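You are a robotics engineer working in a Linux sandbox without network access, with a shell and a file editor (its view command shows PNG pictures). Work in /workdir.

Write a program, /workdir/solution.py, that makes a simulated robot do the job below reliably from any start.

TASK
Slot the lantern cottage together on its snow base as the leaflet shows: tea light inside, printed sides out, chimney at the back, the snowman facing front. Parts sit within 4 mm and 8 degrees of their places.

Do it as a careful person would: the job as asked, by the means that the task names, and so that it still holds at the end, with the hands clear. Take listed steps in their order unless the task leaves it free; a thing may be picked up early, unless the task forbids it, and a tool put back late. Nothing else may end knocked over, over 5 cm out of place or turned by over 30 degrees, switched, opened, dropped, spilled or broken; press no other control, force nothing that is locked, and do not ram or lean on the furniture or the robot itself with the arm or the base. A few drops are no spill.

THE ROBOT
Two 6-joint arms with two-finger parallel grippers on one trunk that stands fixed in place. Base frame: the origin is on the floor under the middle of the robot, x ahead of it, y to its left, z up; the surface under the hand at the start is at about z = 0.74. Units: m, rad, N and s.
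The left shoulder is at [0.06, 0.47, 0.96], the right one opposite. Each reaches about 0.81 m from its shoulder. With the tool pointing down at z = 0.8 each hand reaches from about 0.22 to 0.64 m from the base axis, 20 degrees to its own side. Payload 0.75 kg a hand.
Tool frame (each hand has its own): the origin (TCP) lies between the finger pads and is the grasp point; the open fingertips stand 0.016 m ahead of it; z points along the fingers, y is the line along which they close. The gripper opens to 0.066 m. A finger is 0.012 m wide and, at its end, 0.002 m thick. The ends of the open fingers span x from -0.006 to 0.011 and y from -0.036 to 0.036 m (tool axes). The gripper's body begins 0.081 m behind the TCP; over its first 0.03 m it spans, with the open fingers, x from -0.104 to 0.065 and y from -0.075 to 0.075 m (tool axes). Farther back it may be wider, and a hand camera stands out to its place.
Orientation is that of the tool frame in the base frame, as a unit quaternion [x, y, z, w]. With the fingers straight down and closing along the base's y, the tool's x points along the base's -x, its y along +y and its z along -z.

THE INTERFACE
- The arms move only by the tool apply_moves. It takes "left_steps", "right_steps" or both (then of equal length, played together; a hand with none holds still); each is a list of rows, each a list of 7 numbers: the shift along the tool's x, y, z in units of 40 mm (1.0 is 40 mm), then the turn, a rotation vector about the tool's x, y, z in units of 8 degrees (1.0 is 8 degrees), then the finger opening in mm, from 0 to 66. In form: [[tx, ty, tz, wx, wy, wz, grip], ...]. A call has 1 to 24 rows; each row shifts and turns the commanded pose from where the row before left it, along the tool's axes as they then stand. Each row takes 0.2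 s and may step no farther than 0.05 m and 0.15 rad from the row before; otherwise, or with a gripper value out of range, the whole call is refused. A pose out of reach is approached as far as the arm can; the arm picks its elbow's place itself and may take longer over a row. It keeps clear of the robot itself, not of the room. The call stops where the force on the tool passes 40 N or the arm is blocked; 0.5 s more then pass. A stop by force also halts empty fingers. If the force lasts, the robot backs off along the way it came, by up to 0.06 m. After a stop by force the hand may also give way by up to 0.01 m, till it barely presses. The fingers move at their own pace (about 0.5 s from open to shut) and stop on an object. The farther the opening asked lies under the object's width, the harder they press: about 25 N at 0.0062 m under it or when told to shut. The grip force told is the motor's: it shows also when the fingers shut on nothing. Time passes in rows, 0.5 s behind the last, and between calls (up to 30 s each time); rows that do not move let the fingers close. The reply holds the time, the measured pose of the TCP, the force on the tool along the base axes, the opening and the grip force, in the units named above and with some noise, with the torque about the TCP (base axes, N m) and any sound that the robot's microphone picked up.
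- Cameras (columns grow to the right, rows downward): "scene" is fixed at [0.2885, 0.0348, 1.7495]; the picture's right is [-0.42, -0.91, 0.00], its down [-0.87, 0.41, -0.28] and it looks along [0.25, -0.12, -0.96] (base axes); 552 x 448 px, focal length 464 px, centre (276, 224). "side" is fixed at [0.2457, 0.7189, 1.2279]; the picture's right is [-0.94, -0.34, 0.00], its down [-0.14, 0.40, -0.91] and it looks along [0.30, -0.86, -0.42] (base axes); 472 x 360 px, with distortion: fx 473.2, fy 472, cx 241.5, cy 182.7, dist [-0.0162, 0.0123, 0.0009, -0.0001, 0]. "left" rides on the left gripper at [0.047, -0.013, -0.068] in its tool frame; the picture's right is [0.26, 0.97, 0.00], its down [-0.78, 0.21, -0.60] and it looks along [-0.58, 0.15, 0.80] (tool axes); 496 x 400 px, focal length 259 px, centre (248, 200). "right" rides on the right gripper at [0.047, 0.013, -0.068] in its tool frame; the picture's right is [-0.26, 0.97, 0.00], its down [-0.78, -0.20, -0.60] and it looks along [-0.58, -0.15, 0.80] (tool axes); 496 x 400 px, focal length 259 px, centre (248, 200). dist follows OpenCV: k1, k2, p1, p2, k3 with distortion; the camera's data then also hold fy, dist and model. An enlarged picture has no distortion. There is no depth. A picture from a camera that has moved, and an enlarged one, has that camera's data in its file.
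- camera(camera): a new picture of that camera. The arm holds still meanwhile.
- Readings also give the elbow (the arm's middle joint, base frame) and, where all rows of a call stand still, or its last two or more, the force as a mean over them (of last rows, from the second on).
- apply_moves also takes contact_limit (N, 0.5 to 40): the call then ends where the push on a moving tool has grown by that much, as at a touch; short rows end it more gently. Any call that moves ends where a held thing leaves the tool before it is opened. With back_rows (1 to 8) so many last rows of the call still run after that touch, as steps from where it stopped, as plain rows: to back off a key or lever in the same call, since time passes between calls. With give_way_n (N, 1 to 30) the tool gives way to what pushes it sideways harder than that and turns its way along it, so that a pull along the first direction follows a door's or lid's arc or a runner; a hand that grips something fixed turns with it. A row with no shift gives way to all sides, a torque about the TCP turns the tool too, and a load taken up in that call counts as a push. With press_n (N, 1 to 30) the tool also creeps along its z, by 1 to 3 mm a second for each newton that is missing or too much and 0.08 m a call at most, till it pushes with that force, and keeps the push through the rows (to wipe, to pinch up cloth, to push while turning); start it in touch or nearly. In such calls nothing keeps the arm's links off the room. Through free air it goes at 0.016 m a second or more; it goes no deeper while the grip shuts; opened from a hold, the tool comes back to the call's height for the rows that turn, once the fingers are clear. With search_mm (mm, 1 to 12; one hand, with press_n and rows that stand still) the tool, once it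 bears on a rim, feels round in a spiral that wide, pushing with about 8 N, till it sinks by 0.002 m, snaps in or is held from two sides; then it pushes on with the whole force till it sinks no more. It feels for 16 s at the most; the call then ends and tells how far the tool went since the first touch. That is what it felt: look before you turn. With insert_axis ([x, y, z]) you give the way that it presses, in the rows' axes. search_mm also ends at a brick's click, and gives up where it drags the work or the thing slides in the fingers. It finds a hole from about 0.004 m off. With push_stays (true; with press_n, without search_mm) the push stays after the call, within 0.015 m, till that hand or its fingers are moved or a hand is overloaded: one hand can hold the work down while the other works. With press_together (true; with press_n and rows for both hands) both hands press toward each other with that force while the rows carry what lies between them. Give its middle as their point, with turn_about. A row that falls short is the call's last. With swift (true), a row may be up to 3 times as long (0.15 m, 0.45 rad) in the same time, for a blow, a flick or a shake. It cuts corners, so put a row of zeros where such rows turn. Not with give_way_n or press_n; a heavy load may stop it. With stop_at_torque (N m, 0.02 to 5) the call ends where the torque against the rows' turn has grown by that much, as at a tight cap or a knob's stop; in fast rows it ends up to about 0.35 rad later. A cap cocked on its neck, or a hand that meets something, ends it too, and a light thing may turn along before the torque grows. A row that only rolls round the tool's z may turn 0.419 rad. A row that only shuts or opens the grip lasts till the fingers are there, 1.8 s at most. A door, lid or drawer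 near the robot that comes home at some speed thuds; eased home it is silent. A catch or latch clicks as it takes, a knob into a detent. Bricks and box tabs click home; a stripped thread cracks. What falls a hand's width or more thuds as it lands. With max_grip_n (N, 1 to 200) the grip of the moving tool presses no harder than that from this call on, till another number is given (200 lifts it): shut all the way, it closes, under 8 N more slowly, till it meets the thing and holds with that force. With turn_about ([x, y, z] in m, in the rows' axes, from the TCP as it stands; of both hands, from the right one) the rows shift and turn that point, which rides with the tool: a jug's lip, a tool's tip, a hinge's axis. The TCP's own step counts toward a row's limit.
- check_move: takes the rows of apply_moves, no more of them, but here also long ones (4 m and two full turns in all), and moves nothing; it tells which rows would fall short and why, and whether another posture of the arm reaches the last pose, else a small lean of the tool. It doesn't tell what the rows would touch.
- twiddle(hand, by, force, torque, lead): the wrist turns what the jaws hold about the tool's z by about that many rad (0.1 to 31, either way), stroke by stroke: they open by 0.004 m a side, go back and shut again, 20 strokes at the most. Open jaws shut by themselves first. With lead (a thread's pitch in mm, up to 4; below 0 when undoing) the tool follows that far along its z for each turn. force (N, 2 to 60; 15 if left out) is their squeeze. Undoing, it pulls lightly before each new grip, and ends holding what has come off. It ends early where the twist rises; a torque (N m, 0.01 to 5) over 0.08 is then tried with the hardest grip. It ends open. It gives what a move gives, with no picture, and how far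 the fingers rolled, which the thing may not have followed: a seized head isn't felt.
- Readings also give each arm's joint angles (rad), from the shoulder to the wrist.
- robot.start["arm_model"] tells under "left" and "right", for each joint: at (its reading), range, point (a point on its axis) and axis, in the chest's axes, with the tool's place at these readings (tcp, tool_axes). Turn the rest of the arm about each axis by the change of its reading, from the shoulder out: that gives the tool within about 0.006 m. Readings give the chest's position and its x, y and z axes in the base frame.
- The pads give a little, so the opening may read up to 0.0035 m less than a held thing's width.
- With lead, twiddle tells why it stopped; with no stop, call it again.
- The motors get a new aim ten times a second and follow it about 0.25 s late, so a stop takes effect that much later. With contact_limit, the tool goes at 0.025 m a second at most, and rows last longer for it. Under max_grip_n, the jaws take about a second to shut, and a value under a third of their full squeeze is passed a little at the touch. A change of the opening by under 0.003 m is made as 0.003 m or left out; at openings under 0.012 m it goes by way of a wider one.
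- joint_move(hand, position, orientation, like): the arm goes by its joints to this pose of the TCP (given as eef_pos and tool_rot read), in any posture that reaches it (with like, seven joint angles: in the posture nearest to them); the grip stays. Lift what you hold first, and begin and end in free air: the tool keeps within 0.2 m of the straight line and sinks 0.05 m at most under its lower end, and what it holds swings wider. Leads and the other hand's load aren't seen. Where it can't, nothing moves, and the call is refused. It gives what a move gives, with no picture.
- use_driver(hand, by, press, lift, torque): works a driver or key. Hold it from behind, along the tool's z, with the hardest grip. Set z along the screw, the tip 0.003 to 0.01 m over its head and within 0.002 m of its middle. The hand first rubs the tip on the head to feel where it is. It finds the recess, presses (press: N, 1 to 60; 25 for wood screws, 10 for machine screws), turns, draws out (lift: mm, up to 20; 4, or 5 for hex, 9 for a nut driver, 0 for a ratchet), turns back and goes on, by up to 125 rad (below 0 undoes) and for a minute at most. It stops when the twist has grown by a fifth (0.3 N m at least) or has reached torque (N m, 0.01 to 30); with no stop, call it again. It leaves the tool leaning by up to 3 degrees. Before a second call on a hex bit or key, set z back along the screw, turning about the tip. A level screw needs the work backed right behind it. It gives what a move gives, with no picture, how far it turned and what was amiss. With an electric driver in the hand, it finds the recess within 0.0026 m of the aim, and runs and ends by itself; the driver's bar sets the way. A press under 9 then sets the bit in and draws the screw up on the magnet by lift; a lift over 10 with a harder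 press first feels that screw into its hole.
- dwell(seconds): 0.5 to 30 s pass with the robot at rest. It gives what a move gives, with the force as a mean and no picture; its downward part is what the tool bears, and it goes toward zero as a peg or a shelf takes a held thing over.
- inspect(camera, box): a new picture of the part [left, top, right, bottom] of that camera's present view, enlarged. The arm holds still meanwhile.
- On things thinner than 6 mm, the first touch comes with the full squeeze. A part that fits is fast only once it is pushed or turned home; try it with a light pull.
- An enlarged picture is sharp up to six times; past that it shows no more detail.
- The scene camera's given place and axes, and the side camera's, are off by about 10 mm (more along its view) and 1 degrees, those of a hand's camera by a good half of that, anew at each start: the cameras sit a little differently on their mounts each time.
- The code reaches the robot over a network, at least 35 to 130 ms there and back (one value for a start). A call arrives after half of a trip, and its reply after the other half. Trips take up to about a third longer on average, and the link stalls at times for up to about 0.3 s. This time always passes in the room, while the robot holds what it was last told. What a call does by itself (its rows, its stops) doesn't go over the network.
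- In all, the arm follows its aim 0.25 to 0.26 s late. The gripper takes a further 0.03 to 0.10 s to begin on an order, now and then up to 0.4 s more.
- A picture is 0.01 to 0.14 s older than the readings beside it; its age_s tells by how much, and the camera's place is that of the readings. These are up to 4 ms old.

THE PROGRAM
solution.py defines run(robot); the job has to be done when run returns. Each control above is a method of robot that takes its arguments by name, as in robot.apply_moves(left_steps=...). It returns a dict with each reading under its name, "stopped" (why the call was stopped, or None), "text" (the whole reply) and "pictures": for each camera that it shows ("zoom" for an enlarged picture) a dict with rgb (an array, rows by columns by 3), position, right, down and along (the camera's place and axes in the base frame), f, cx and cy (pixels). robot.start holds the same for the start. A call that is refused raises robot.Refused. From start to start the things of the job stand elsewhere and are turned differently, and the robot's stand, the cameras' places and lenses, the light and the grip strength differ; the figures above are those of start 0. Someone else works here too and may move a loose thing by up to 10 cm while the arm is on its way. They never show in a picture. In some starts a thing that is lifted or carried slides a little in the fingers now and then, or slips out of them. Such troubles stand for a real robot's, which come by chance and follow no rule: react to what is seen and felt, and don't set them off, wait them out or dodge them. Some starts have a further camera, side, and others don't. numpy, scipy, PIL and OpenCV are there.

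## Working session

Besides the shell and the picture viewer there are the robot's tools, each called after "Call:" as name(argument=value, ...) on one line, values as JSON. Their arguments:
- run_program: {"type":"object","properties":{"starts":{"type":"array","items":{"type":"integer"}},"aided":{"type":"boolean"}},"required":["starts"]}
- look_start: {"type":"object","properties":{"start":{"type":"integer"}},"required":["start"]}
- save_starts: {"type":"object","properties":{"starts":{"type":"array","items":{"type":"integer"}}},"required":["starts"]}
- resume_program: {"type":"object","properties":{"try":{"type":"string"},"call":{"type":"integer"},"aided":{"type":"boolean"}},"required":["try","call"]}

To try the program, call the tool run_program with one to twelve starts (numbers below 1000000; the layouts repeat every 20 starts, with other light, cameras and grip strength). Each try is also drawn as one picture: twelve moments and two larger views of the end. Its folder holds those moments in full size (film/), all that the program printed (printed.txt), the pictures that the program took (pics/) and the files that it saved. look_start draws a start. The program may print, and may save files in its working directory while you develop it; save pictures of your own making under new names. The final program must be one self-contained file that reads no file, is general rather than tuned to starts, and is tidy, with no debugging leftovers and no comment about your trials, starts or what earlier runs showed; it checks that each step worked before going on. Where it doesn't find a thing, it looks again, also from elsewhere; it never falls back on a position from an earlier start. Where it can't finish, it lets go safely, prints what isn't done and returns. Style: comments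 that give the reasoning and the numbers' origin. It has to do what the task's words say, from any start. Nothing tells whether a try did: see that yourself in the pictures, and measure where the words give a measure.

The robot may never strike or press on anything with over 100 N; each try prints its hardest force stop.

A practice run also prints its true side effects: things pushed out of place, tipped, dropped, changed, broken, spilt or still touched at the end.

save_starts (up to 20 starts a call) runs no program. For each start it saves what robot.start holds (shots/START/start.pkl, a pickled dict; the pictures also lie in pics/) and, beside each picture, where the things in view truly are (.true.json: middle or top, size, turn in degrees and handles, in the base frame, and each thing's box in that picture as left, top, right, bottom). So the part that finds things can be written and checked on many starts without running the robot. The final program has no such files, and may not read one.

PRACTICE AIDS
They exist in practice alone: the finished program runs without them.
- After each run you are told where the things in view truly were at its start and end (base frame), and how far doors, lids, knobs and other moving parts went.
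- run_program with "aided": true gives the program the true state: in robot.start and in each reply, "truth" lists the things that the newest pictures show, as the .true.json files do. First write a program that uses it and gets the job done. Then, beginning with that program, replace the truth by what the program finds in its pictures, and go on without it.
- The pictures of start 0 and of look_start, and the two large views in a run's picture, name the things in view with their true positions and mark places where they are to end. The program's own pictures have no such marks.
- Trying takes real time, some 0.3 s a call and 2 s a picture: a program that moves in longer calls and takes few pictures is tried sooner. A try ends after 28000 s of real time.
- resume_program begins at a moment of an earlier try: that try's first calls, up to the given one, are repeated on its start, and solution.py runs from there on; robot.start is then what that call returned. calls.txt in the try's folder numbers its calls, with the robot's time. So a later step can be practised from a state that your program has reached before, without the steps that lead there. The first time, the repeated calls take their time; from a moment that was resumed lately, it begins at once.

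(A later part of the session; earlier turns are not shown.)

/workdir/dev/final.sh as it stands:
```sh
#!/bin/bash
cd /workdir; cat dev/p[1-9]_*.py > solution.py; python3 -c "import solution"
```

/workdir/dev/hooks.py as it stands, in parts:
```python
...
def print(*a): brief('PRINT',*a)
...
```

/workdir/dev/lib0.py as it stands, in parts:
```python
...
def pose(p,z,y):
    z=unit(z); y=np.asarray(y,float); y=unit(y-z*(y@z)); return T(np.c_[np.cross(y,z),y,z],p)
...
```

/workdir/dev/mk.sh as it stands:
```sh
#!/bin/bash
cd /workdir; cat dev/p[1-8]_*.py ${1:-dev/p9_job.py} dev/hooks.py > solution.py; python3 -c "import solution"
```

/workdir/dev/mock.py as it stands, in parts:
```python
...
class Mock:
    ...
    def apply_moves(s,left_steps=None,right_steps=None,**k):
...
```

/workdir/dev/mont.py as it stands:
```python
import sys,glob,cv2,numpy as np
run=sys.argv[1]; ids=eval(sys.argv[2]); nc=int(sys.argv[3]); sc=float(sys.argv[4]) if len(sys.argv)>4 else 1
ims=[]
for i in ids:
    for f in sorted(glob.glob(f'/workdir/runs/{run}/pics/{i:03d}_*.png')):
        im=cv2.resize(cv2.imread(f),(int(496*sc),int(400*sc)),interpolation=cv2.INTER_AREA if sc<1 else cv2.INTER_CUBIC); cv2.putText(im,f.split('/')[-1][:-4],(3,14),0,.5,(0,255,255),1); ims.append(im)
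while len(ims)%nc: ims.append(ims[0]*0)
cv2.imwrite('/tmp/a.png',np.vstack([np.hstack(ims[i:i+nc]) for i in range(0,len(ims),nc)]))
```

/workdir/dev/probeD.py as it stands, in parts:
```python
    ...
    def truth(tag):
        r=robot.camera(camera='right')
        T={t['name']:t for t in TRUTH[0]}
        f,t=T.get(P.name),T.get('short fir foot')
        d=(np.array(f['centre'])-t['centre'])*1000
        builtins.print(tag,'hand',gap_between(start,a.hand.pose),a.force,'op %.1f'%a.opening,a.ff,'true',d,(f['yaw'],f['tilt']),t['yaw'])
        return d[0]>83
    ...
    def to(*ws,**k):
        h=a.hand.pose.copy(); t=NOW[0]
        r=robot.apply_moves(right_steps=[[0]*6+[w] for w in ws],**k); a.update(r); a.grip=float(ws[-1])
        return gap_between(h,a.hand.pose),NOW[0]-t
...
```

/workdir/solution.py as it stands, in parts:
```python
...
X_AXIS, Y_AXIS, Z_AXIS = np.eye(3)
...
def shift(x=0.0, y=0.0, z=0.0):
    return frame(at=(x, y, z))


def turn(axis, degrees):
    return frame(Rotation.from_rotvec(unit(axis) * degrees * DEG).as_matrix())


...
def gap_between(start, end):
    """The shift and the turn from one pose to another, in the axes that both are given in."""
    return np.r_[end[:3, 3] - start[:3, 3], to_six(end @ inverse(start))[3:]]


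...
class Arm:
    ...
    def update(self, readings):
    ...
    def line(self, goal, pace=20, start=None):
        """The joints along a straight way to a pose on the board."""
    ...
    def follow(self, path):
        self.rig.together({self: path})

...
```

Call:
resume_program(try="075_start3020", call=272, aided=true)

```text
start 3020: the program ran to its end; ended at 684 s after 139 calls; force stops 0; side effects: none; picture: runs/082_start3020/film.png
truly, at the start (base frame, m): back gable middle [0.65, 0.245, 0.807], turned -90.0 degrees; door gable middle [0.65, 0.14, 0.807], turned -90.0 degrees; side wall middle [0.57, 0.245, 0.788], turned -90.0 degrees; side wall middle [0.57, 0.15, 0.788], turned -90.0 degrees; tall fir foot middle [0.65, -0.225, 0.786], turned -90.0 degrees; tall fir top middle [0.65, -0.32, 0.801], turned -90.0 degrees; short fir foot middle [0.57, -0.225, 0.78], turned -90.0 degrees; short fir top middle [0.57, -0.32, 0.791], turned -90.0 degrees; picket fence middle [0.48, -0.23, 0.774], turned -90.0 degrees; snowman middle [0.48, -0.32, 0.783], turned -90.0 degrees; battery tea light middle [0.45, 0.127, 0.767], turned 114.0 degrees; snowy roof middle [0.441, 0.217, 0.775], turned 172.0 degrees; chimney middle [0.445, -0.11, 0.768], turned -90.0 degrees; folded red t-shirt middle [0.545, 0.656, 0.771], turned -89.0 degrees; blue project board middle [0.55, -0.04, 0.751], turned -90.0 degrees; folded red t-shirt middle [0.555, 0.66, 0.75], turned -91.0 degrees
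truly, at the end (base frame, m): back gable middle [0.507, -0.243, 0.809], turned 90.0 degrees; door gable middle [0.444, -0.244, 0.809], turned -89.0 degrees; side wall middle [0.475, -0.204, 0.79], turned -179.0 degrees; tall fir foot middle [0.531, -0.428, 0.786], turned -90.0 degrees; tall fir top middle [0.532, -0.523, 0.801], turned -89.0 degrees; short fir foot middle [0.452, -0.429, 0.78], turned -89.0 degrees; short fir top middle [0.452, -0.524, 0.791], turned -89.0 degrees; picket fence middle [0.362, -0.435, 0.774], turned -90.0 degrees; snowman middle [0.362, -0.525, 0.783], turned -90.0 degrees; snowy roof middle [0.474, -0.244, 0.849], turned -90.0 degrees; chimney middle [0.498, -0.243, 0.885], turned 0.0 degrees; snow base middle [0.45, -0.244, 0.759], turned -90.0 degrees; blue project board middle [0.43, -0.244, 0.751], turned -90.0 degrees; leaflet middle [0.832, 0.033, 0.873], turned -87.0 degrees
(5,) 517.0 s op 5.8 0.0 [-0.5 -1.2 -2.1  0.2 -0.1  0.2]
(0,) 0.8 s op 2.3 29.0 [-0.2 -0.1 -0.2 -0.   0.   0. ]
(25,) 1.0 s op 25.2 0.0 [-0.1 -0.2 -0.1 -0.   0.   0. ]
(4,) 1.0 s op 4.3 0.0 [-0.1 -0.1 -0.2 -0.   0.   0.1]
(0,) 1.1 s op 2.3 28.8 [-0.4  0.5 -0.2  0.   0.1  0.1]
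(25,) 1.0 s op 25.2 0.1 [-0.  -0.4 -1.3  0.  -0.2 -0. ]
(3.2,) 1.2 s op 2.9 1.4 [-0.  -0.2 -0.1 -0.   0.   0.1]
(0,) 1.0 s op 2.3 28.9 [-0.2 -0.1  0.1  0.1  0.1  0.1]
(25,) 1.1 s op 25.2 0.1 [-0.7  0.1  0.  -0.   0.1 -0.4]
(1,) 1.0 s op 2.3 28.8 [ 0.6 -0.   0.1  0.  -0.2 -0. ]
(0,) 0.8 s op 2.3 28.6 [-0.  -0.1 -0.  -0.   0.  -0. ]
(25,) 1.0 s op 25.2 0.0 [-0.2 -0.2 -0.  -0.1  0.1  0. ]
(0, 0) 1.3 s op 2.3 28.4 [-0.  -0.  -0.1 -0.   0.1  0. ]
(25,) 1.0 s op 25.2 0.0 [ 0.2 -0.1 -0.5  0.  -0.2 -0. ]
(4, 0) 1.2 s op 2.3 29.3 [-0.3  0.3  0.6  0.   0.2  0. ]
(25,) 1.0 s op 25.2 0.1 [-0.3 -0.2 -0.1 -0.   0.1  0.1]
(4, 4, 0) 2.0 s op 2.3 28.6 [ 0.7 -0.2  0.2 -0.  -0.2  0. ]
(25,) 1.1 s op 25.2 0.0 [ 0.1 -0.  -0.7  0.  -0.2 -0. ]
end hand [-2.3 -1.2 -1.4  0.5 -0.1  0.3] [1.  0.2 2. ] op 25.2 0.1 true [79.  1.  6.] (-90.0, 0) -89.0
(4, 4, 0) [-0.31, 0.03, -0.49, -0.02, 0.07, -0.1, -1.03, -0.11, 4.0] [0.8, 0.47, 0.46, 0.08, 0.23, 0.17, 2.71, 0.68, 2.21]
(0, 0) [-0.29, 0.01, -0.28, 0.03, 0.06, 0.02, -1.75, -0.14, 3.9] [0.81, 0.14, 0.35, 0.1, 0.24, 0.06, 2.56, 0.39, 1.87]

{'apply_moves': 252, 'camera': 0} placed 7 real 255 cpu 1 sim 683 calls 139 pics 0
```

```bash
cd /workdir; python3 - <<'E'
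open('dev/probeD.py','w').write(open('dev/probeD_head.py').read()+'''    def to(*ws,**k):
        h=a.hand.pose.copy(); t=NOW[0]
        r=robot.apply_moves(right_steps=[[0]*6+[w] for w in ws],**k); a.update(r); a.grip=float(ws[-1])
        return gap_between(h,a.hand.pose),NOW[0]-t
    rng=np.random.default_rng(1); res={}
    for k in range(66):
        goal=P.rack@shift(rng.uniform(-2,2))@turn(Z_AXIS,rng.uniform(-1.5,1.5))@grip
        a.grip=25.; a.follow(a.line(goal@shift(z=-10),10)+a.line(goal,10,a.line(goal@shift(z=-10),10)[-1])[1:])
        ws=((0,0),(3.2,3.2,0),(4,4,0))[k%3]
        g,t=to(*ws); res.setdefault(ws,[]).append(g); to(25)
    truth('end')
    for ws,v in res.items():
        v=np.array(v); builtins.print(ws,'twist',np.sort(np.abs(v[:,5]))[::-1][:9].round(2).tolist(),'y',np.sort(np.abs(v[:,1]))[::-1][:6].round(1).tolist(),'z',np.sort(np.abs(v[:,2]))[::-1][:6].round(1).tolist())
''')
E
cat dev/p[1-9]_*.py dev/hooks.py dev/probeD.py > solution.py; python3 -c "import solution"
```

```text
(no output)
```

Call:
resume_program(try="075_start3020", call=272, aided=true)

```text
start 3020: the program ran to its end; ended at 809 s after 199 calls; force stops 0; side effects: none; picture: runs/083_start3020/film.png
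truly, at the start (base frame, m): back gable middle [0.65, 0.245, 0.807], turned -90.0 degrees; door gable middle [0.65, 0.14, 0.807], turned -90.0 degrees; side wall middle [0.57, 0.245, 0.788], turned -90.0 degrees; side wall middle [0.57, 0.15, 0.788], turned -90.0 degrees; tall fir foot middle [0.65, -0.225, 0.786], turned -90.0 degrees; tall fir top middle [0.65, -0.32, 0.801], turned -90.0 degrees; short fir foot middle [0.57, -0.225, 0.78], turned -90.0 degrees; short fir top middle [0.57, -0.32, 0.791], turned -90.0 degrees; picket fence middle [0.48, -0.23, 0.774], turned -90.0 degrees; snowman middle [0.48, -0.32, 0.783], turned -90.0 degrees; battery tea light middle [0.45, 0.127, 0.767], turned 114.0 degrees; snowy roof middle [0.441, 0.217, 0.775], turned 172.0 degrees; chimney middle [0.445, -0.11, 0.768], turned -90.0 degrees; folded red t-shirt middle [0.545, 0.656, 0.771], turned -89.0 degrees; blue project board middle [0.55, -0.04, 0.751], turned -90.0 degrees; folded red t-shirt middle [0.555, 0.66, 0.75], turned -91.0 degrees
truly, at the end (base frame, m): back gable middle [0.506, -0.243, 0.809], turned 90.0 degrees; door gable middle [0.443, -0.244, 0.809], turned -89.0 degrees; side wall middle [0.475, -0.204, 0.79], turned -179.0 degrees; tall fir foot middle [0.531, -0.428, 0.786], turned -89.0 degrees; tall fir top middle [0.532, -0.523, 0.801], turned -89.0 degrees; short fir foot middle [0.451, -0.429, 0.78], turned -89.0 degrees; short fir top middle [0.452, -0.524, 0.791], turned -89.0 degrees; picket fence middle [0.361, -0.434, 0.774], turned -90.0 degrees; snowman middle [0.362, -0.524, 0.783], turned -90.0 degrees; snowy roof middle [0.474, -0.244, 0.849], turned -90.0 degrees; chimney middle [0.498, -0.243, 0.885], turned 0.0 degrees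; snow base middle [0.45, -0.244, 0.759], turned -90.0 degrees; blue project board middle [0.43, -0.244, 0.751], turned -90.0 degrees; leaflet middle [0.832, 0.033, 0.873], turned -87.0 degrees
end hand [-4.9 -1.4 -4.1  0.1  0.4  0.3] [0.8 0.4 1.7] op 25.2 0.1 true [80.  1.  6.] (-89.0, 0) -89.0
(0, 0) twist [0.31, 0.23, 0.15, 0.11, 0.11, 0.11, 0.1, 0.1, 0.09] y [0.5, 0.2, 0.2, 0.2, 0.2, 0.2] z [3.3, 2.0, 1.7, 1.4, 1.2, 0.9]
(3.2, 3.2, 0) twist [0.38, 0.33, 0.19, 0.16, 0.15, 0.12, 0.12, 0.1, 0.1] y [0.5, 0.3, 0.3, 0.3, 0.2, 0.2] z [1.5, 1.3, 1.3, 1.3, 1.1, 1.0]
(4, 4, 0) twist [0.25, 0.24, 0.24, 0.22, 0.2, 0.17, 0.17, 0.17, 0.15] y [1.0, 1.0, 0.9, 0.8, 0.5, 0.4] z [2.6, 2.0, 1.8, 1.8, 1.8, 1.6]

{'apply_moves': 366, 'camera': 0} placed 7 real 377 cpu 8 sim 808 calls 199 pics 0
```

```bash
cd /workdir; bash dev/mk.sh; export OMP_NUM_THREADS=1; timeout 500 python3 dev/mock.py 17 2>&1 | tail -8; bash dev/final.sh; awk 'length>120' solution.py; wc -l solution.py; grep -n -i -E "trial|tries showed|earlier run|start [0-9]|debug|TODO|print\(|open\(|pickle|truth" solution.py; python3 -m pyflakes solution.py 2>/dev/null; sed -n 1,40p solution.py; diff bak/k/solution.py solution.py
```

```text
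c502 seat TROUBLE the roof has left its place; c502 PRINT chimney: the roof has left its place; c618 PRINT The cottage is built.
{'apply_moves': 18, 'camera': 11, 'inspect': 2} placed 13 real 332 cpu 332 sim 807 calls 618 pics 217
layout 17 sim 807 close {'[455.6 146.3 7': 10, 'fence [-54.7  ': 10} maxerr [2.1 0.9 0.  1.9 1.3 1. ] ['455.6 146.3 750.', ' 455.6 -223.7  7', '555.6 -38.7 750.', '455.6 141.3 750.', '555.6 -38.7 750.']
2282 solution.py
1760:                print(trouble)
2061:                print(f"{part.name}: {trouble}")
2139:                    print(trouble)
2262:                print(trouble)
2271:                print(f"While winding up: {error}")
2279:        print(f"Giving up: {error}")
2282:    print(f"Not in place: {', '.join(missing)}." if missing else "The cottage is built.")
"""Slots the lantern cottage together on its snow base.

The arms' readings are off by more than the slots' play, so the hands' cameras guide every step:
models of the board, the base and the parts are fitted to the edges in their pictures, which gives
the poses of hands and parts on the board to about half a millimetre. The left arm builds the house
and the right one the garden, in the leaflet's order. Each part is looked at before it is gripped,
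in the hand, and after it is let go; one that isn't where it should be is sought and put in again.
"""

import itertools
from contextlib import suppress

import cv2
import numpy as np
from scipy.spatial import cKDTree
from scipy.spatial.transform import Rotation

# ---------------------------------------------------------------------------------------------
# Poses. Lengths are in mm throughout; metres appear only where the robot is read.
# ---------------------------------------------------------------------------------------------

X_AXIS, Y_AXIS, Z_AXIS = np.eye(3)
DEG = np.pi / 180


def unit(v):
    v = np.asarray(v, float)
    return v / np.linalg.norm(v)


def frame(rot=np.eye(3), at=(0, 0, 0)):
    pose = np.eye(4)
    pose[:3, :3], pose[:3, 3] = rot, at
    return pose


def shift(x=0.0, y=0.0, z=0.0):
    return frame(at=(x, y, z))


779a780
> LADEN = 11.0  # N: a hand that reads so much downward pull bears something; friction alone gives 7 N
1011c1012,1014
<             if np.linalg.norm((arm.link.forward(path[-1])[0] - arm.reading)[:3, 3]) > 16:  # sag explains 10 mm
---
>             # Sag explains 10 mm as a rule. At full stretch it can be 24 mm, but then with no load on the hand.
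>             miss = (arm.link.forward(path[-1])[0] - arm.reading)[:3, 3]
>             if np.linalg.norm(miss * [1, 1, 0.5 if miss[2] > 0 and arm.load < LADEN else 1]) > 16:
1721a1725,1726
>             # The way back has to be downward from the first, or the shoulder's friction would pass for a stall.
>             laden, risen = arm.load > LADEN, arm.hand.pose[2, 3] - start[2, 3]
1723,1724c1728,1729
<                 arm.strive(arm.line(shift(z=RACK_DEPTH + HOVER) @ start, 4))
<             if self.lower(arm, np.zeros(3), start[2, 3], TAB / 2):
---
>                 arm.strive(arm.line(shift(z=min(RACK_DEPTH + HOVER, risen - 4)) @ start, 4))
>             if self.lower(arm, np.zeros(3), start[2, 3], TAB / 2) or laden:
```

```bash
cd /workdir; mkdir -p bak/l; cp dev/p[1-9]_*.py solution.py bak/l/; md5sum solution.py
```

```text
be29cfa70513bf7a8db92a148d4046d1  solution.py
```

Call:
run_program(starts=[3037,3040,3024,3025,3026,3027,3028,3029,3030,3031,3032,3033], aided=false)

```text
start 3037: the program ran to its end; ended at 840 s after 446 calls; force stops 0; side effects: none; picture: runs/084_start3037/film.png
truly, at the start (base frame, m): back gable middle [0.65, 0.245, 0.807], turned -90.0 degrees; door gable middle [0.65, 0.14, 0.807], turned -90.0 degrees; side wall middle [0.57, 0.245, 0.788], turned -90.0 degrees; side wall middle [0.57, 0.15, 0.788], turned -90.0 degrees; tall fir foot middle [0.65, -0.225, 0.786], turned -90.0 degrees; tall fir top middle [0.65, -0.32, 0.801], turned -90.0 degrees; short fir foot middle [0.57, -0.225, 0.78], turned -90.0 degrees; short fir top middle [0.57, -0.32, 0.791], turned -90.0 degrees; picket fence middle [0.48, -0.23, 0.774], turned -90.0 degrees; snowman middle [0.48, -0.32, 0.783], turned -90.0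 degrees; battery tea light middle [0.465, 0.125, 0.767], turned 90.0 degrees; snowy roof middle [0.417, 0.224, 0.775], turned -4.0 degrees; chimney middle [0.445, -0.11, 0.768], turned -90.0 degrees; blue project board middle [0.55, -0.04, 0.751], turned -90.0 degrees; snow base middle [0.57, -0.04, 0.759], turned -90.0 degrees
truly, at the end (base frame, m): back gable middle [0.612, -0.044, 0.809], turned 90.0 degrees; door gable middle [0.549, -0.044, 0.809], turned -90.0 degrees; side wall middle [0.581, -0.003, 0.79], turned 180.0 degrees; side wall middle [0.58, -0.084, 0.79], turned 0.0 degrees; tall fir foot middle [0.581, 0.045, 0.788], turned -90.0 degrees; tall fir top middle [0.582, 0.045, 0.813], turned -1.0 degrees; short fir foot middle [0.57, -0.131, 0.782], turned -90.0 degrees; short fir top middle [0.57, -0.131, 0.802], turned -1.0 degrees; picket fence middle [0.501, 0.017, 0.776], turned -90.0 degrees; snowman middle [0.504, -0.098, 0.785], turned -90.0 degrees; battery tea light middle [0.581, -0.045, 0.781], turned 49.0 degrees; snowy roof middle [0.58, -0.044, 0.849], turned -90.0 degrees; chimney middle [0.604, -0.043, 0.885], turned 0.0 degrees
The cottage is built.

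start 3040: the program ran to its end; ended at 786 s after 425 calls; force stops 0; side effects: none; picture: runs/084_start3040/film.png
truly, at the start (base frame, m): back gable middle [0.65, 0.245, 0.807], turned -90.0 degrees; door gable middle [0.65, 0.14, 0.807], turned -90.0 degrees; side wall middle [0.57, 0.245, 0.788], turned -90.0 degrees; side wall middle [0.57, 0.15, 0.788], turned -90.0 degrees; tall fir foot middle [0.65, -0.225, 0.786], turned -90.0 degrees; tall fir top middle [0.65, -0.32, 0.801], turned -90.0 degrees; short fir foot middle [0.57, -0.225, 0.78], turned -90.0 degrees; short fir top middle [0.57, -0.32, 0.791], turned -90.0 degrees; picket fence middle [0.48, -0.23, 0.774], turned -90.0 degrees; snowman middle [0.48, -0.32, 0.783], turned -90.0 degrees; battery tea light middle [0.45, 0.127, 0.767], turned 114.0 degrees; snowy roof middle [0.441, 0.217, 0.775], turned 172.0 degrees; chimney middle [0.445, -0.11, 0.768], turned -90.0 degrees; blue project board middle [0.55, -0.04, 0.751], turned -90.0 degrees; snow base middle [0.57, -0.04, 0.759], turned -90.0 degrees
truly, at the end (base frame, m): back gable middle [0.611, -0.051, 0.809], turned 91.0 degrees; door gable middle [0.547, -0.053, 0.809], turned -89.0 degrees; side wall middle [0.578, -0.012, 0.79], turned -179.0 degrees; side wall middle [0.58, -0.093, 0.79], turned 1.0 degrees; tall fir foot middle [0.577, 0.036, 0.788], turned -89.0 degrees; tall fir top middle [0.577, 0.035, 0.812], turned 1.0 degrees; short fir foot middle [0.57, -0.14, 0.782], turned -89.0 degrees; short fir top middle [0.57, -0.14, 0.802], turned 1.0 degrees; picket fence middle [0.498, 0.007, 0.776], turned -89.0 degrees; snowman middle [0.503, -0.109, 0.785], turned -89.0 degrees; battery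 tea light middle [0.579, -0.052, 0.781], turned 100.0 degrees; snowy roof middle [0.578, -0.052, 0.849], turned -88.0 degrees; chimney middle [0.602, -0.052, 0.885], turned 2.0 degrees; folded red t-shirt middle [0.545, 0.655, 0.771], turned -89.0 degrees; folded red t-shirt middle [0.555, 0.659, 0.75], turned -91.0 degrees
The cottage is built.

start 3024: the program ran to its end; ended at 775 s after 429 calls; force stops 0; side effects: none; picture: runs/084_start3024/film.png
truly, at the start (base frame, m): back gable middle [0.55, 0.245, 0.807], turned -90.0 degrees; door gable middle [0.55, 0.14, 0.807], turned -90.0 degrees; side wall middle [0.47, 0.245, 0.788], turned -90.0 degrees; side wall middle [0.47, 0.15, 0.788], turned -90.0 degrees; tall fir foot middle [0.55, -0.225, 0.786], turned -90.0 degrees; tall fir top middle [0.55, -0.32, 0.801], turned -90.0 degrees; short fir foot middle [0.47, -0.225, 0.78], turned -90.0 degrees; short fir top middle [0.47, -0.32, 0.791], turned -90.0 degrees; picket fence middle [0.38, -0.23, 0.774], turned -90.0 degrees; snowman middle [0.38, -0.32, 0.783], turned -90.0 degrees; battery tea light middle [0.365, 0.125, 0.767], turned 90.0 degrees; snowy roof middle [0.322, 0.227, 0.775], turned -30.0 degrees; chimney middle [0.345, -0.11, 0.768], turned -90.0 degrees; snow base middle [0.47, -0.04, 0.759], turned -90.0 degrees; blue project board middle [0.45, -0.04, 0.751], turned -90.0 degrees; leaflet middle [0.729, 0.04, 0.873], turned -86.0 degrees
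truly, at the end (base frame, m): back gable middle [0.516, -0.041, 0.809], turned 91.0 degrees; door gable middle [0.453, -0.042, 0.809], turned -89.0 degrees; side wall middle [0.484, -0.001, 0.79], turned -179.0 degrees; side wall middle [0.485, -0.082, 0.79], turned 1.0 degrees; tall fir foot middle [0.483, 0.047, 0.788], turned -89.0 degrees; tall fir top middle [0.483, 0.046, 0.812], turned 1.0 degrees; short fir foot middle [0.476, -0.13, 0.782], turned -89.0 degrees; short fir top middle [0.476, -0.13, 0.802], turned 1.0 degrees; picket fence middle [0.404, 0.017, 0.776], turned -89.0 degrees; snowman middle [0.409, -0.098, 0.785], turned -89.0 degrees; battery tea light middle [0.485, -0.042, 0.781], turned 79.0 degrees; snowy roof middle [0.485, -0.041, 0.849], turned -89.0 degrees; chimney middle [0.509, -0.041, 0.885], turned 1.0 degrees
The cottage is built.

start 3025: the program ran to its end; ended at 706 s after 387 calls; force stops 0; side effects: none; picture: runs/084_start3025/film.png
truly, at the start (base frame, m): back gable middle [0.55, 0.245, 0.807], turned -90.0 degrees; door gable middle [0.55, 0.14, 0.807], turned -90.0 degrees; side wall middle [0.47, 0.245, 0.788], turned -90.0 degrees; side wall middle [0.47, 0.15, 0.788], turned -90.0 degrees; tall fir foot middle [0.55, -0.225, 0.786], turned -90.0 degrees; tall fir top middle [0.55, -0.32, 0.801], turned -90.0 degrees; short fir foot middle [0.47, -0.225, 0.78], turned -90.0 degrees; short fir top middle [0.47, -0.32, 0.791], turned -90.0 degrees; picket fence middle [0.38, -0.23, 0.774], turned -90.0 degrees; snowman middle [0.38, -0.32, 0.783], turned -90.0 degrees; battery tea light middle [0.365, 0.125, 0.767], turned 90.0 degrees; snowy roof middle [0.361, 0.226, 0.78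], turned -112.0 degrees; chimney middle [0.345, -0.11, 0.768], turned -90.0 degrees; snow base middle [0.47, -0.04, 0.759], turned -90.0 degrees; blue project board middle [0.45, -0.04, 0.751], turned -90.0 degrees; leaflet middle [0.732, 0.011, 0.873], turned -95.0 degrees
truly, at the end (base frame, m): back gable middle [0.514, -0.047, 0.809], turned 90.0 degrees; door gable middle [0.451, -0.047, 0.809], turned -90.0 degrees; side wall middle [0.483, -0.007, 0.79], turned 180.0 degrees; side wall middle [0.482, -0.088, 0.79], turned 0.0 degrees; tall fir foot middle [0.483, 0.04, 0.788], turned -90.0 degrees; tall fir top middle [0.482, 0.04, 0.813], turned 0.0 degrees; short fir foot middle [0.472, -0.135, 0.782], turned -90.0 degrees; short fir top middle [0.471, -0.135, 0.802], turned 0.0 degrees; picket fence middle [0.403, 0.014, 0.776], turned -90.0 degrees; snowman middle [0.405, -0.101, 0.785], turned -90.0 degrees; battery tea light middle [0.483, -0.048, 0.781], turned 167.0 degrees; snowy roof middle [0.481, -0.047, 0.849], turned -90.0 degrees; chimney middle [0.505, -0.047, 0.885], turned 0.0 degrees
The cottage is built.

start 3026: the program ran to its end; ended at 770 s after 427 calls; force stops 0; side effects: none; picture: runs/084_start3026/film.png
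truly, at the start (base frame, m): back gable middle [0.55, 0.245, 0.807], turned -90.0 degrees; door gable middle [0.55, 0.14, 0.807], turned -90.0 degrees; side wall middle [0.47, 0.245, 0.788], turned -90.0 degrees; side wall middle [0.47, 0.15, 0.788], turned -90.0 degrees; tall fir foot middle [0.55, -0.225, 0.786], turned -90.0 degrees; tall fir top middle [0.55, -0.32, 0.801], turned -90.0 degrees; short fir foot middle [0.47, -0.225, 0.78], turned -90.0 degrees; short fir top middle [0.47, -0.32, 0.791], turned -90.0 degrees; picket fence middle [0.38, -0.23, 0.774], turned -90.0 degrees; snowman middle [0.38, -0.32, 0.783], turned -90.0 degrees; battery tea light middle [0.365, 0.125, 0.767], turned 90.0 degrees; snowy roof middle [0.4, 0.237, 0.78], turned -105.0 degrees; chimney middle [0.345, -0.11, 0.768], turned -90.0 degrees; snow base middle [0.47, -0.04, 0.759], turned -90.0 degrees; blue project board middle [0.45, -0.04, 0.751], turned -90.0 degrees; leaflet middle [0.729, 0.059, 0.873], turned -89.0 degrees
truly, at the end (base frame, m): back gable middle [0.511, -0.041, 0.809], turned 90.0 degrees; door gable middle [0.448, -0.041, 0.809], turned -90.0 degrees; side wall middle [0.479, 0.0, 0.79], turned -179.0 degrees; side wall middle [0.479, -0.081, 0.79], turned 1.0 degrees; tall fir foot middle [0.479, 0.047, 0.788], turned -90.0 degrees; tall fir top middle [0.478, 0.047, 0.812], turned 0.0 degrees; short fir foot middle [0.47, -0.128, 0.782], turned -90.0 degrees; short fir top middle [0.47, -0.128, 0.802], turned 0.0 degrees; picket fence middle [0.399, 0.019, 0.776], turned -90.0 degrees; snowman middle [0.402, -0.096, 0.785], turned -90.0 degrees; battery tea light middle [0.48, -0.041, 0.781], turned 137.0 degrees; snowy roof middle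 [0.479, -0.041, 0.849], turned -90.0 degrees; chimney middle [0.503, -0.041, 0.885], turned 0.0 degrees; folded red t-shirt middle [0.445, 0.655, 0.771], turned -89.0 degrees
The cottage is built.

start 3027: the program ran to its end; ended at 924 s after 490 calls; force stops 0; side effects: none; picture: runs/084_start3027/film.png
truly, at the start (base frame, m): back gable middle [0.6, 0.145, 0.807], turned -90.0 degrees; door gable middle [0.6, 0.04, 0.807], turned -90.0 degrees; side wall middle [0.52, 0.145, 0.788], turned -90.0 degrees; side wall middle [0.52, 0.05, 0.788], turned -90.0 degrees; tall fir foot middle [0.6, -0.325, 0.786], turned -90.0 degrees; tall fir top middle [0.6, -0.42, 0.801], turned -90.0 degrees; short fir foot middle [0.52, -0.325, 0.78], turned -90.0 degrees; short fir top middle [0.52, -0.42, 0.791], turned -90.0 degrees; picket fence middle [0.43, -0.33, 0.774], turned -90.0 degrees; snowman middle [0.43, -0.42, 0.783], turned -90.0 degrees; battery tea light middle [0.415, 0.025, 0.767], turned 90.0 degrees; snowy roof middle [0.353, 0.12, 0.775], turned 2.0 degrees; chimney middle [0.395, -0.21, 0.768], turned -90.0 degrees; folded red t-shirt middle [0.495, 0.555, 0.771], turned -89.0 degrees; folded red t-shirt middle [0.505, 0.559, 0.75], turned -91.0 degrees; snow base middle [0.52, -0.14, 0.759], turned -90.0 degrees
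truly, at the end (base frame, m): back gable middle [0.566, -0.143, 0.809], turned 90.0 degrees; door gable middle [0.503, -0.144, 0.809], turned -90.0 degrees; side wall middle [0.534, -0.103, 0.79], turned 180.0 degrees; side wall middle [0.534, -0.181, 0.791], turned 0.0 degrees; tall fir foot middle [0.535, -0.056, 0.788], turned -90.0 degrees; tall fir top middle [0.535, -0.056, 0.812], turned -1.0 degrees; short fir foot middle [0.524, -0.231, 0.782], turned -90.0 degrees; short fir top middle [0.524, -0.231, 0.802], turned 0.0 degrees; picket fence middle [0.454, -0.084, 0.776], turned -90.0 degrees; snowman middle [0.457, -0.199, 0.785], turned -90.0 degrees; battery tea light middle [0.534, -0.144, 0.781], turned 168.0 degrees; snowy roof middle [0.533, -0.144, 0.849], turned -90.0 degrees; chimney middle [0.557, -0.143, 0.885], turned 1.0 degrees; folded red t-shirt middle [0.495, 0.555, 0.771], turned -89.0 degrees; folded red t-shirt middle [0.505, 0.559, 0.75], turned -91.0 degrees; blue project board middle [0.489, -0.143, 0.751], turned -90.0 degrees
The cottage is built.

start 3028: the program ran to its end; ended at 738 s after 406 calls; force stops 1, the hardest at 40 N; side effects: none; picture: runs/084_start3028/film.png
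truly, at the start (base frame, m): back gable middle [0.55, 0.245, 0.807], turned -90.0 degrees; door gable middle [0.55, 0.14, 0.807], turned -90.0 degrees; side wall middle [0.47, 0.245, 0.788], turned -90.0 degrees; side wall middle [0.47, 0.15, 0.788], turned -90.0 degrees; tall fir foot middle [0.55, -0.225, 0.786], turned -90.0 degrees; tall fir top middle [0.55, -0.32, 0.801], turned -90.0 degrees; short fir foot middle [0.47, -0.225, 0.78], turned -90.0 degrees; short fir top middle [0.47, -0.32, 0.791], turned -90.0 degrees; picket fence middle [0.38, -0.23, 0.774], turned -90.0 degrees; snowman middle [0.38, -0.32, 0.783], turned -90.0 degrees; battery tea light middle [0.383, 0.122, 0.767], turned -103.0 degrees; snowy roof middle [0.37, 0.23, 0.78], turned -90.0 degrees; chimney middle [0.345, -0.11, 0.768], turned -90.0 degrees; snow base middle [0.47, -0.04, 0.759], turned -90.0 degrees; blue project board middle [0.45, -0.04, 0.751], turned -90.0 degrees
truly, at the end (base frame, m): back gable middle [0.512, -0.04, 0.809], turned 91.0 degrees; door gable middle [0.45, -0.041, 0.809], turned -89.0 degrees; side wall middle [0.48, 0.0, 0.79], turned -179.0 degrees; side wall middle [0.482, -0.081, 0.79], turned 1.0 degrees; tall fir foot middle [0.479, 0.048, 0.788], turned -89.0 degrees; tall fir top middle [0.479, 0.047, 0.813], turned 1.0 degrees; short fir foot middle [0.473, -0.129, 0.782], turned -89.0 degrees; short fir top middle [0.472, -0.129, 0.802], turned 1.0 degrees; picket fence middle [0.4, 0.019, 0.776], turned -89.0 degrees; snowman middle [0.405, -0.096, 0.785], turned -89.0 degrees; battery tea light middle [0.481, -0.04, 0.781], turned -60.0 degrees; snowy roof middle [0.482, -0.04, 0.849], turned -89.0 degrees; chimney middle [0.506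, -0.04, 0.885], turned 1.0 degrees
snowman: the move was stopped: stopped in row 1 (right hand): the force on the tool passed its limit at 40 N (the readings are from after the stop); the commanded pose is now the measured one
The cottage is built.

start 3029: the program ran to its end; ended at 707 s after 401 calls; force stops 0; side effects: none; picture: runs/084_start3029/film.png
truly, at the start (base frame, m): back gable middle [0.55, 0.245, 0.807], turned -90.0 degrees; door gable middle [0.55, 0.14, 0.807], turned -90.0 degrees; side wall middle [0.47, 0.245, 0.788], turned -90.0 degrees; side wall middle [0.47, 0.15, 0.788], turned -90.0 degrees; tall fir foot middle [0.55, -0.225, 0.786], turned -90.0 degrees; tall fir top middle [0.55, -0.32, 0.801], turned -90.0 degrees; short fir foot middle [0.47, -0.225, 0.78], turned -90.0 degrees; short fir top middle [0.47, -0.32, 0.791], turned -90.0 degrees; picket fence middle [0.38, -0.23, 0.774], turned -90.0 degrees; snowman middle [0.38, -0.32, 0.783], turned -90.0 degrees; battery tea light middle [0.392, 0.129, 0.767], turned 154.0 degrees; snowy roof middle [0.37, 0.23, 0.78], turned -90.0 degrees; chimney middle [0.343, -0.137, 0.764], turned 144.0 degrees; snow base middle [0.47, -0.04, 0.759], turned -90.0 degrees; blue project board middle [0.45, -0.04, 0.751], turned -90.0 degrees; leaflet middle [0.724, -0.03, 0.873], turned -89.0 degrees
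truly, at the end (base frame, m): back gable middle [0.51, -0.041, 0.809], turned 90.0 degrees; door gable middle [0.447, -0.041, 0.809], turned -90.0 degrees; side wall middle [0.478, 0.0, 0.79], turned 180.0 degrees; side wall middle [0.478, -0.081, 0.79], turned 0.0 degrees; tall fir foot middle [0.478, 0.047, 0.788], turned -90.0 degrees; tall fir top middle [0.478, 0.047, 0.812], turned 0.0 degrees; short fir foot middle [0.468, -0.129, 0.782], turned -90.0 degrees; short fir top middle [0.468, -0.129, 0.802], turned 0.0 degrees; picket fence middle [0.398, 0.02, 0.776], turned -90.0 degrees; snowman middle [0.401, -0.096, 0.785], turned -91.0 degrees; battery tea light middle [0.478, -0.041, 0.781], turned 169.0 degrees; snowy roof middle [0.477, -0.041, 0.849], turned -90.0 degrees; chimney middle [0.501, -0.041, 0.885], turned -90.0 degrees; folded red t-shirt middle [0.445, 0.655, 0.771], turned -89.0 degrees
The cottage is built.

start 3030: the program ran to its end; ended at 821 s after 443 calls; force stops 0; side effects: none; picture: runs/084_start3030/film.png
truly, at the start (base frame, m): back gable middle [0.55, 0.145, 0.807], turned -90.0 degrees; door gable middle [0.55, 0.04, 0.807], turned -90.0 degrees; side wall middle [0.47, 0.145, 0.788], turned -90.0 degrees; side wall middle [0.47, 0.05, 0.788], turned -90.0 degrees; tall fir foot middle [0.55, -0.325, 0.786], turned -90.0 degrees; tall fir top middle [0.55, -0.42, 0.801], turned -90.0 degrees; short fir foot middle [0.47, -0.325, 0.78], turned -90.0 degrees; short fir top middle [0.47, -0.42, 0.791], turned -90.0 degrees; picket fence middle [0.38, -0.33, 0.774], turned -90.0 degrees; snowman middle [0.38, -0.42, 0.783], turned -90.0 degrees; battery tea light middle [0.365, 0.025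, 0.767], turned 90.0 degrees; snowy roof middle [0.322, 0.128, 0.78], turned -131.0 degrees; chimney middle [0.345, -0.21, 0.768], turned -90.0 degrees; snow base middle [0.47, -0.14, 0.759], turned -90.0 degrees; blue project board middle [0.45, -0.14, 0.751], turned -90.0 degrees
truly, at the end (base frame, m): back gable middle [0.514, -0.143, 0.809], turned 91.0 degrees; door gable middle [0.451, -0.144, 0.809], turned -89.0 degrees; side wall middle [0.483, -0.103, 0.79], turned -180.0 degrees; side wall middle [0.483, -0.184, 0.79], turned 0.0 degrees; tall fir foot middle [0.482, -0.056, 0.788], turned -90.0 degrees; tall fir top middle [0.482, -0.056, 0.812], turned 0.0 degrees; short fir foot middle [0.473, -0.232, 0.782], turned -90.0 degrees; short fir top middle [0.473, -0.232, 0.802], turned 0.0 degrees; picket fence middle [0.403, -0.084, 0.776], turned -89.0 degrees; snowman middle [0.406, -0.2, 0.785], turned -90.0 degrees; battery tea light middle [0.483, -0.144, 0.781], turned 169.0 degrees; snowy roof middle [0.481, -0.144, 0.849], turned -89.0 degrees; chimney middle [0.505, -0.143, 0.885], turned 1.0 degrees; folded red t-shirt middle [0.445, 0.555, 0.771], turned -89.0 degrees; folded red t-shirt middle [0.455, 0.559, 0.75], turned -91.0 degrees; blue project board middle [0.437, -0.145, 0.751], turned -90.0 degrees
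The cottage is built.

start 3031: the program ran to its end; ended at 733 s after 391 calls; force stops 0; side effects: none; picture: runs/084_start3031/film.png
truly, at the start (base frame, m): back gable middle [0.55, 0.245, 0.807], turned -90.0 degrees; door gable middle [0.55, 0.14, 0.807], turned -90.0 degrees; side wall middle [0.47, 0.245, 0.788], turned -90.0 degrees; side wall middle [0.47, 0.15, 0.788], turned -90.0 degrees; tall fir foot middle [0.55, -0.225, 0.786], turned -90.0 degrees; tall fir top middle [0.55, -0.32, 0.801], turned -90.0 degrees; short fir foot middle [0.47, -0.225, 0.78], turned -90.0 degrees; short fir top middle [0.47, -0.32, 0.791], turned -90.0 degrees; picket fence middle [0.38, -0.23, 0.774], turned -90.0 degrees; snowman middle [0.38, -0.32, 0.783], turned -90.0 degrees; battery tea light middle [0.365, 0.125, 0.767], turned 90.0 degrees; snowy roof middle [0.37, 0.23, 0.78], turned -90.0 degrees; chimney middle [0.336, -0.148, 0.758], turned -176.0 degrees; snow base middle [0.47, -0.04, 0.759], turned -90.0 degrees; blue project board middle [0.45, -0.04, 0.751], turned -90.0 degrees; leaflet middle [0.715, 0.019, 0.873], turned -87.0 degrees
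truly, at the end (base frame, m): back gable middle [0.513, -0.041, 0.809], turned 89.0 degrees; door gable middle [0.45, -0.041, 0.809], turned -91.0 degrees; side wall middle [0.482, -0.001, 0.79], turned 179.0 degrees; side wall middle [0.48, -0.082, 0.79], turned 0.0 degrees; tall fir foot middle [0.483, 0.046, 0.788], turned -91.0 degrees; tall fir top middle [0.483, 0.046, 0.813], turned -1.0 degrees; short fir foot middle [0.47, -0.129, 0.782], turned -91.0 degrees; short fir top middle [0.471, -0.129, 0.802], turned -1.0 degrees; picket fence middle [0.402, 0.02, 0.776], turned -91.0 degrees; snowman middle [0.404, -0.095, 0.785], turned -91.0 degrees; battery tea light middle [0.482, -0.042, 0.781], turned 76.0 degrees; snowy roof middle [0.481, -0.041, 0.849], turned -91.0 degrees; chimney middle [0.505, -0.042, 0.885], turned 179.0 degrees
The cottage is built.

start 3032: the program ran to its end; ended at 781 s after 434 calls; force stops 0; side effects: none; picture: runs/084_start3032/film.png
truly, at the start (base frame, m): back gable middle [0.55, 0.245, 0.807], turned -90.0 degrees; door gable middle [0.55, 0.14, 0.807], turned -90.0 degrees; side wall middle [0.47, 0.245, 0.788], turned -90.0 degrees; side wall middle [0.47, 0.15, 0.788], turned -90.0 degrees; tall fir foot middle [0.55, -0.225, 0.786], turned -90.0 degrees; tall fir top middle [0.55, -0.32, 0.801], turned -90.0 degrees; short fir foot middle [0.47, -0.225, 0.78], turned -90.0 degrees; short fir top middle [0.47, -0.32, 0.791], turned -90.0 degrees; picket fence middle [0.38, -0.23, 0.774], turned -90.0 degrees; snowman middle [0.38, -0.32, 0.783], turned -90.0 degrees; battery tea light middle [0.365, 0.125, 0.767], turned 90.0 degrees; snowy roof middle [0.325, 0.234, 0.775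], turned -156.0 degrees; chimney middle [0.345, -0.11, 0.768], turned -90.0 degrees; snow base middle [0.47, -0.04, 0.759], turned -90.0 degrees; blue project board middle [0.45, -0.04, 0.751], turned -90.0 degrees; leaflet middle [0.733, -0.029, 0.873], turned -94.0 degrees
truly, at the end (base frame, m): back gable middle [0.514, -0.046, 0.809], turned 91.0 degrees; door gable middle [0.451, -0.048, 0.809], turned -89.0 degrees; side wall middle [0.482, -0.007, 0.79], turned -179.0 degrees; side wall middle [0.483, -0.088, 0.79], turned 2.0 degrees; tall fir foot middle [0.481, 0.041, 0.788], turned -89.0 degrees; tall fir top middle [0.481, 0.041, 0.812], turned 1.0 degrees; short fir foot middle [0.474, -0.136, 0.782], turned -88.0 degrees; short fir top middle [0.474, -0.136, 0.802], turned 1.0 degrees; picket fence middle [0.401, 0.011, 0.776], turned -89.0 degrees; snowman middle [0.407, -0.104, 0.785], turned -89.0 degrees; battery tea light middle [0.483, -0.048, 0.781], turned 167.0 degrees; snowy roof middle [0.482, -0.047, 0.849], turned -89.0 degrees; chimney middle [0.506, -0.046, 0.885], turned 1.0 degrees
The cottage is built.

start 3033: the program ran to its end; ended at 724 s after 397 calls; force stops 0; side effects: none; picture: runs/084_start3033/film.png
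truly, at the start (base frame, m): back gable middle [0.6, 0.245, 0.807], turned -90.0 degrees; door gable middle [0.6, 0.14, 0.807], turned -90.0 degrees; side wall middle [0.52, 0.245, 0.788], turned -90.0 degrees; side wall middle [0.52, 0.15, 0.788], turned -90.0 degrees; tall fir foot middle [0.6, -0.225, 0.786], turned -90.0 degrees; tall fir top middle [0.6, -0.32, 0.801], turned -90.0 degrees; short fir foot middle [0.52, -0.225, 0.78], turned -90.0 degrees; short fir top middle [0.52, -0.32, 0.791], turned -90.0 degrees; picket fence middle [0.43, -0.23, 0.774], turned -90.0 degrees; snowman middle [0.43, -0.32, 0.783], turned -90.0 degrees; battery tea light middle [0.415, 0.125, 0.767], turned 90.0 degrees; snowy roof middle [0.42, 0.23, 0.78], turned -90.0 degrees; chimney middle [0.395, -0.11, 0.768], turned -90.0 degrees; blue project board middle [0.5, -0.04, 0.751], turned -90.0 degrees; snow base middle [0.52, -0.04, 0.759], turned -90.0 degrees
truly, at the end (base frame, m): back gable middle [0.561, -0.048, 0.809], turned 89.0 degrees; door gable middle [0.498, -0.046, 0.809], turned -91.0 degrees; side wall middle [0.531, -0.007, 0.79], turned 179.0 degrees; side wall middle [0.529, -0.088, 0.79], turned -1.0 degrees; tall fir foot middle [0.531, 0.041, 0.788], turned -91.0 degrees; tall fir top middle [0.531, 0.04, 0.812], turned -1.0 degrees; short fir foot middle [0.517, -0.135, 0.782], turned -91.0 degrees; short fir top middle [0.517, -0.135, 0.802], turned 0.0 degrees; picket fence middle [0.451, 0.015, 0.776], turned -92.0 degrees; snowman middle [0.451, -0.1, 0.785], turned -91.0 degrees; battery tea light middle [0.529, -0.047, 0.781], turned 164.0 degrees; snowy roof middle [0.528, -0.047, 0.849], turned -91.0 degrees; chimney middle [0.552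, -0.047, 0.885], turned -1.0 degrees; folded red t-shirt middle [0.495, 0.655, 0.771], turned -89.0 degrees; folded red t-shirt middle [0.505, 0.659, 0.75], turned -91.0 degrees
The cottage is built.
```

```bash
cd /workdir; ls runs/084_start3027 runs/084_start3027/film; ls runs/084_start3027/pics | grep png | tr '\n' ' '; cat runs/084_start3027/printed.txt
```

```text
runs/084_start3027:
calls.txt
film
film.png
pics
printed.txt
solution.py

runs/084_start3027/film:
00_0s.png
01_35s.png
02_64s.png
03_134s.png
04_170s.png
05_215s.png
06_266s.png
07_342s.png
08_427s.png
09_617s.png
10_759s.png
11_924s.png
000_left.png 000_right.png 000_scene.png 000_side.png 005_left.png 008_zoom.png 010_zoom.png 011_left.png 015_right.png 017_zoom.png 019_zoom.png 020_right.png 021_zoom.png 025_left.png 030_left.png 033_left.png 040_left.png 043_right.png 046_left.png 060_left.png 061_right.png 064_left.png 071_left.png 073_left.png 076_left.png 085_left.png 087_left.png 092_left.png 094_left.png 097_left.png 098_zoom.png 109_left.png 113_left.png 117_left.png 121_left.png 123_left.png 124_zoom.png 135_left.png 138_left.png 142_left.png 147_left.png 149_left.png 150_zoom.png 162_left.png 165_left.png 169_left.png 171_left.png 174_left.png 175_zoom.png 187_left.png 190_left.png 197_left.png 199_left.png 209_left.png 211_left.png 219_left.png 221_left.png 222_zoom.png 224_left.png 229_left.png 232_left.png 234_left.png 242_left.png 244_left.png 245_zoom.png 247_left.png 248_zoom.png 250_left.png 255_left.png 258_left.png 264_left.png 267_left.png 274_left.png 276_left.png 277_zoom.png 279_left.png 286_left.png 288_left.png 290_left.png 297_left.png 300_left.png 301_zoom.png 303_left.png 308_left.png 310_left.png 311_left.png 313_left.png 314_zoom.png 322_left.png 324_left.png 325_zoom.png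 327_left.png 329_right.png 341_left.png 342_right.png 344_right.png 348_right.png 353_right.png 355_right.png 356_zoom.png 364_right.png 367_right.png 372_right.png 374_right.png 376_right.png 377_zoom.png 387_right.png 389_right.png 395_right.png 398_right.png 399_right.png 401_right.png 402_zoom.png 411_right.png 412_zoom.png 424_right.png 426_right.png 430_right.png 432_right.png 433_right.png 435_right.png 436_zoom.png 441_right.png 442_zoom.png 452_right.png 454_right.png 460_right.png 462_right.png 464_right.png 465_zoom.png 476_right.png 479_right.png 483_right.png 485_right.png 487_right.png 488_zoom.png 502_right.png 503_zoom.png 512_right.png 514_right.png 515_zoom.png 518_right.png 520_left.png 530_left.png 531_right.png 534_right.png 535_zoom.png The cottage is built.
```

View /workdir/runs/084_start3027/film.png

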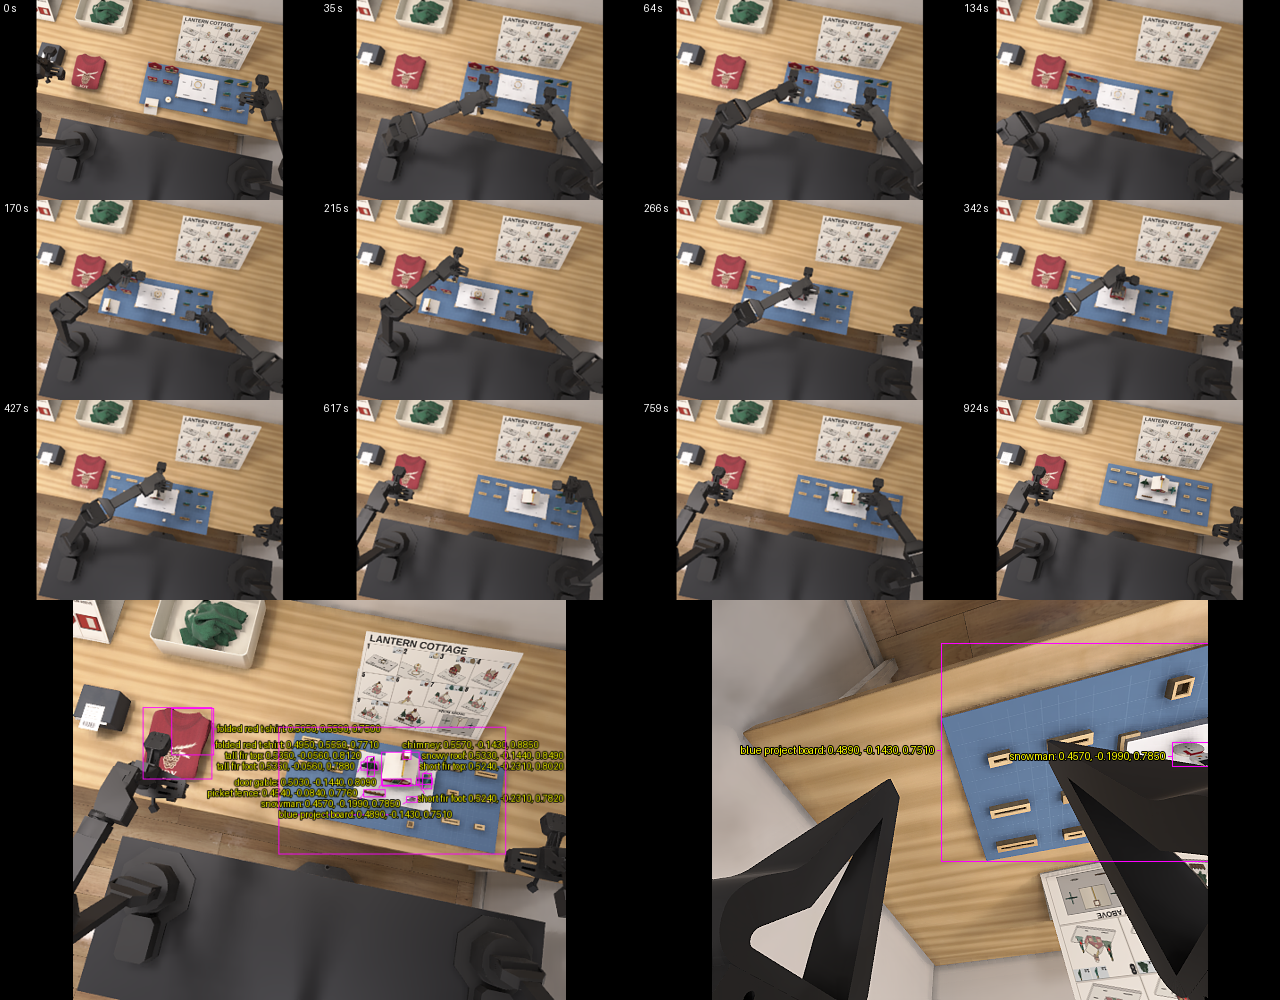

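```bash
cd /workdir; python3 dev/mont.py 084_start3027 "[150,162,190,245,515,535]" 3
```

```text
(no output)
```

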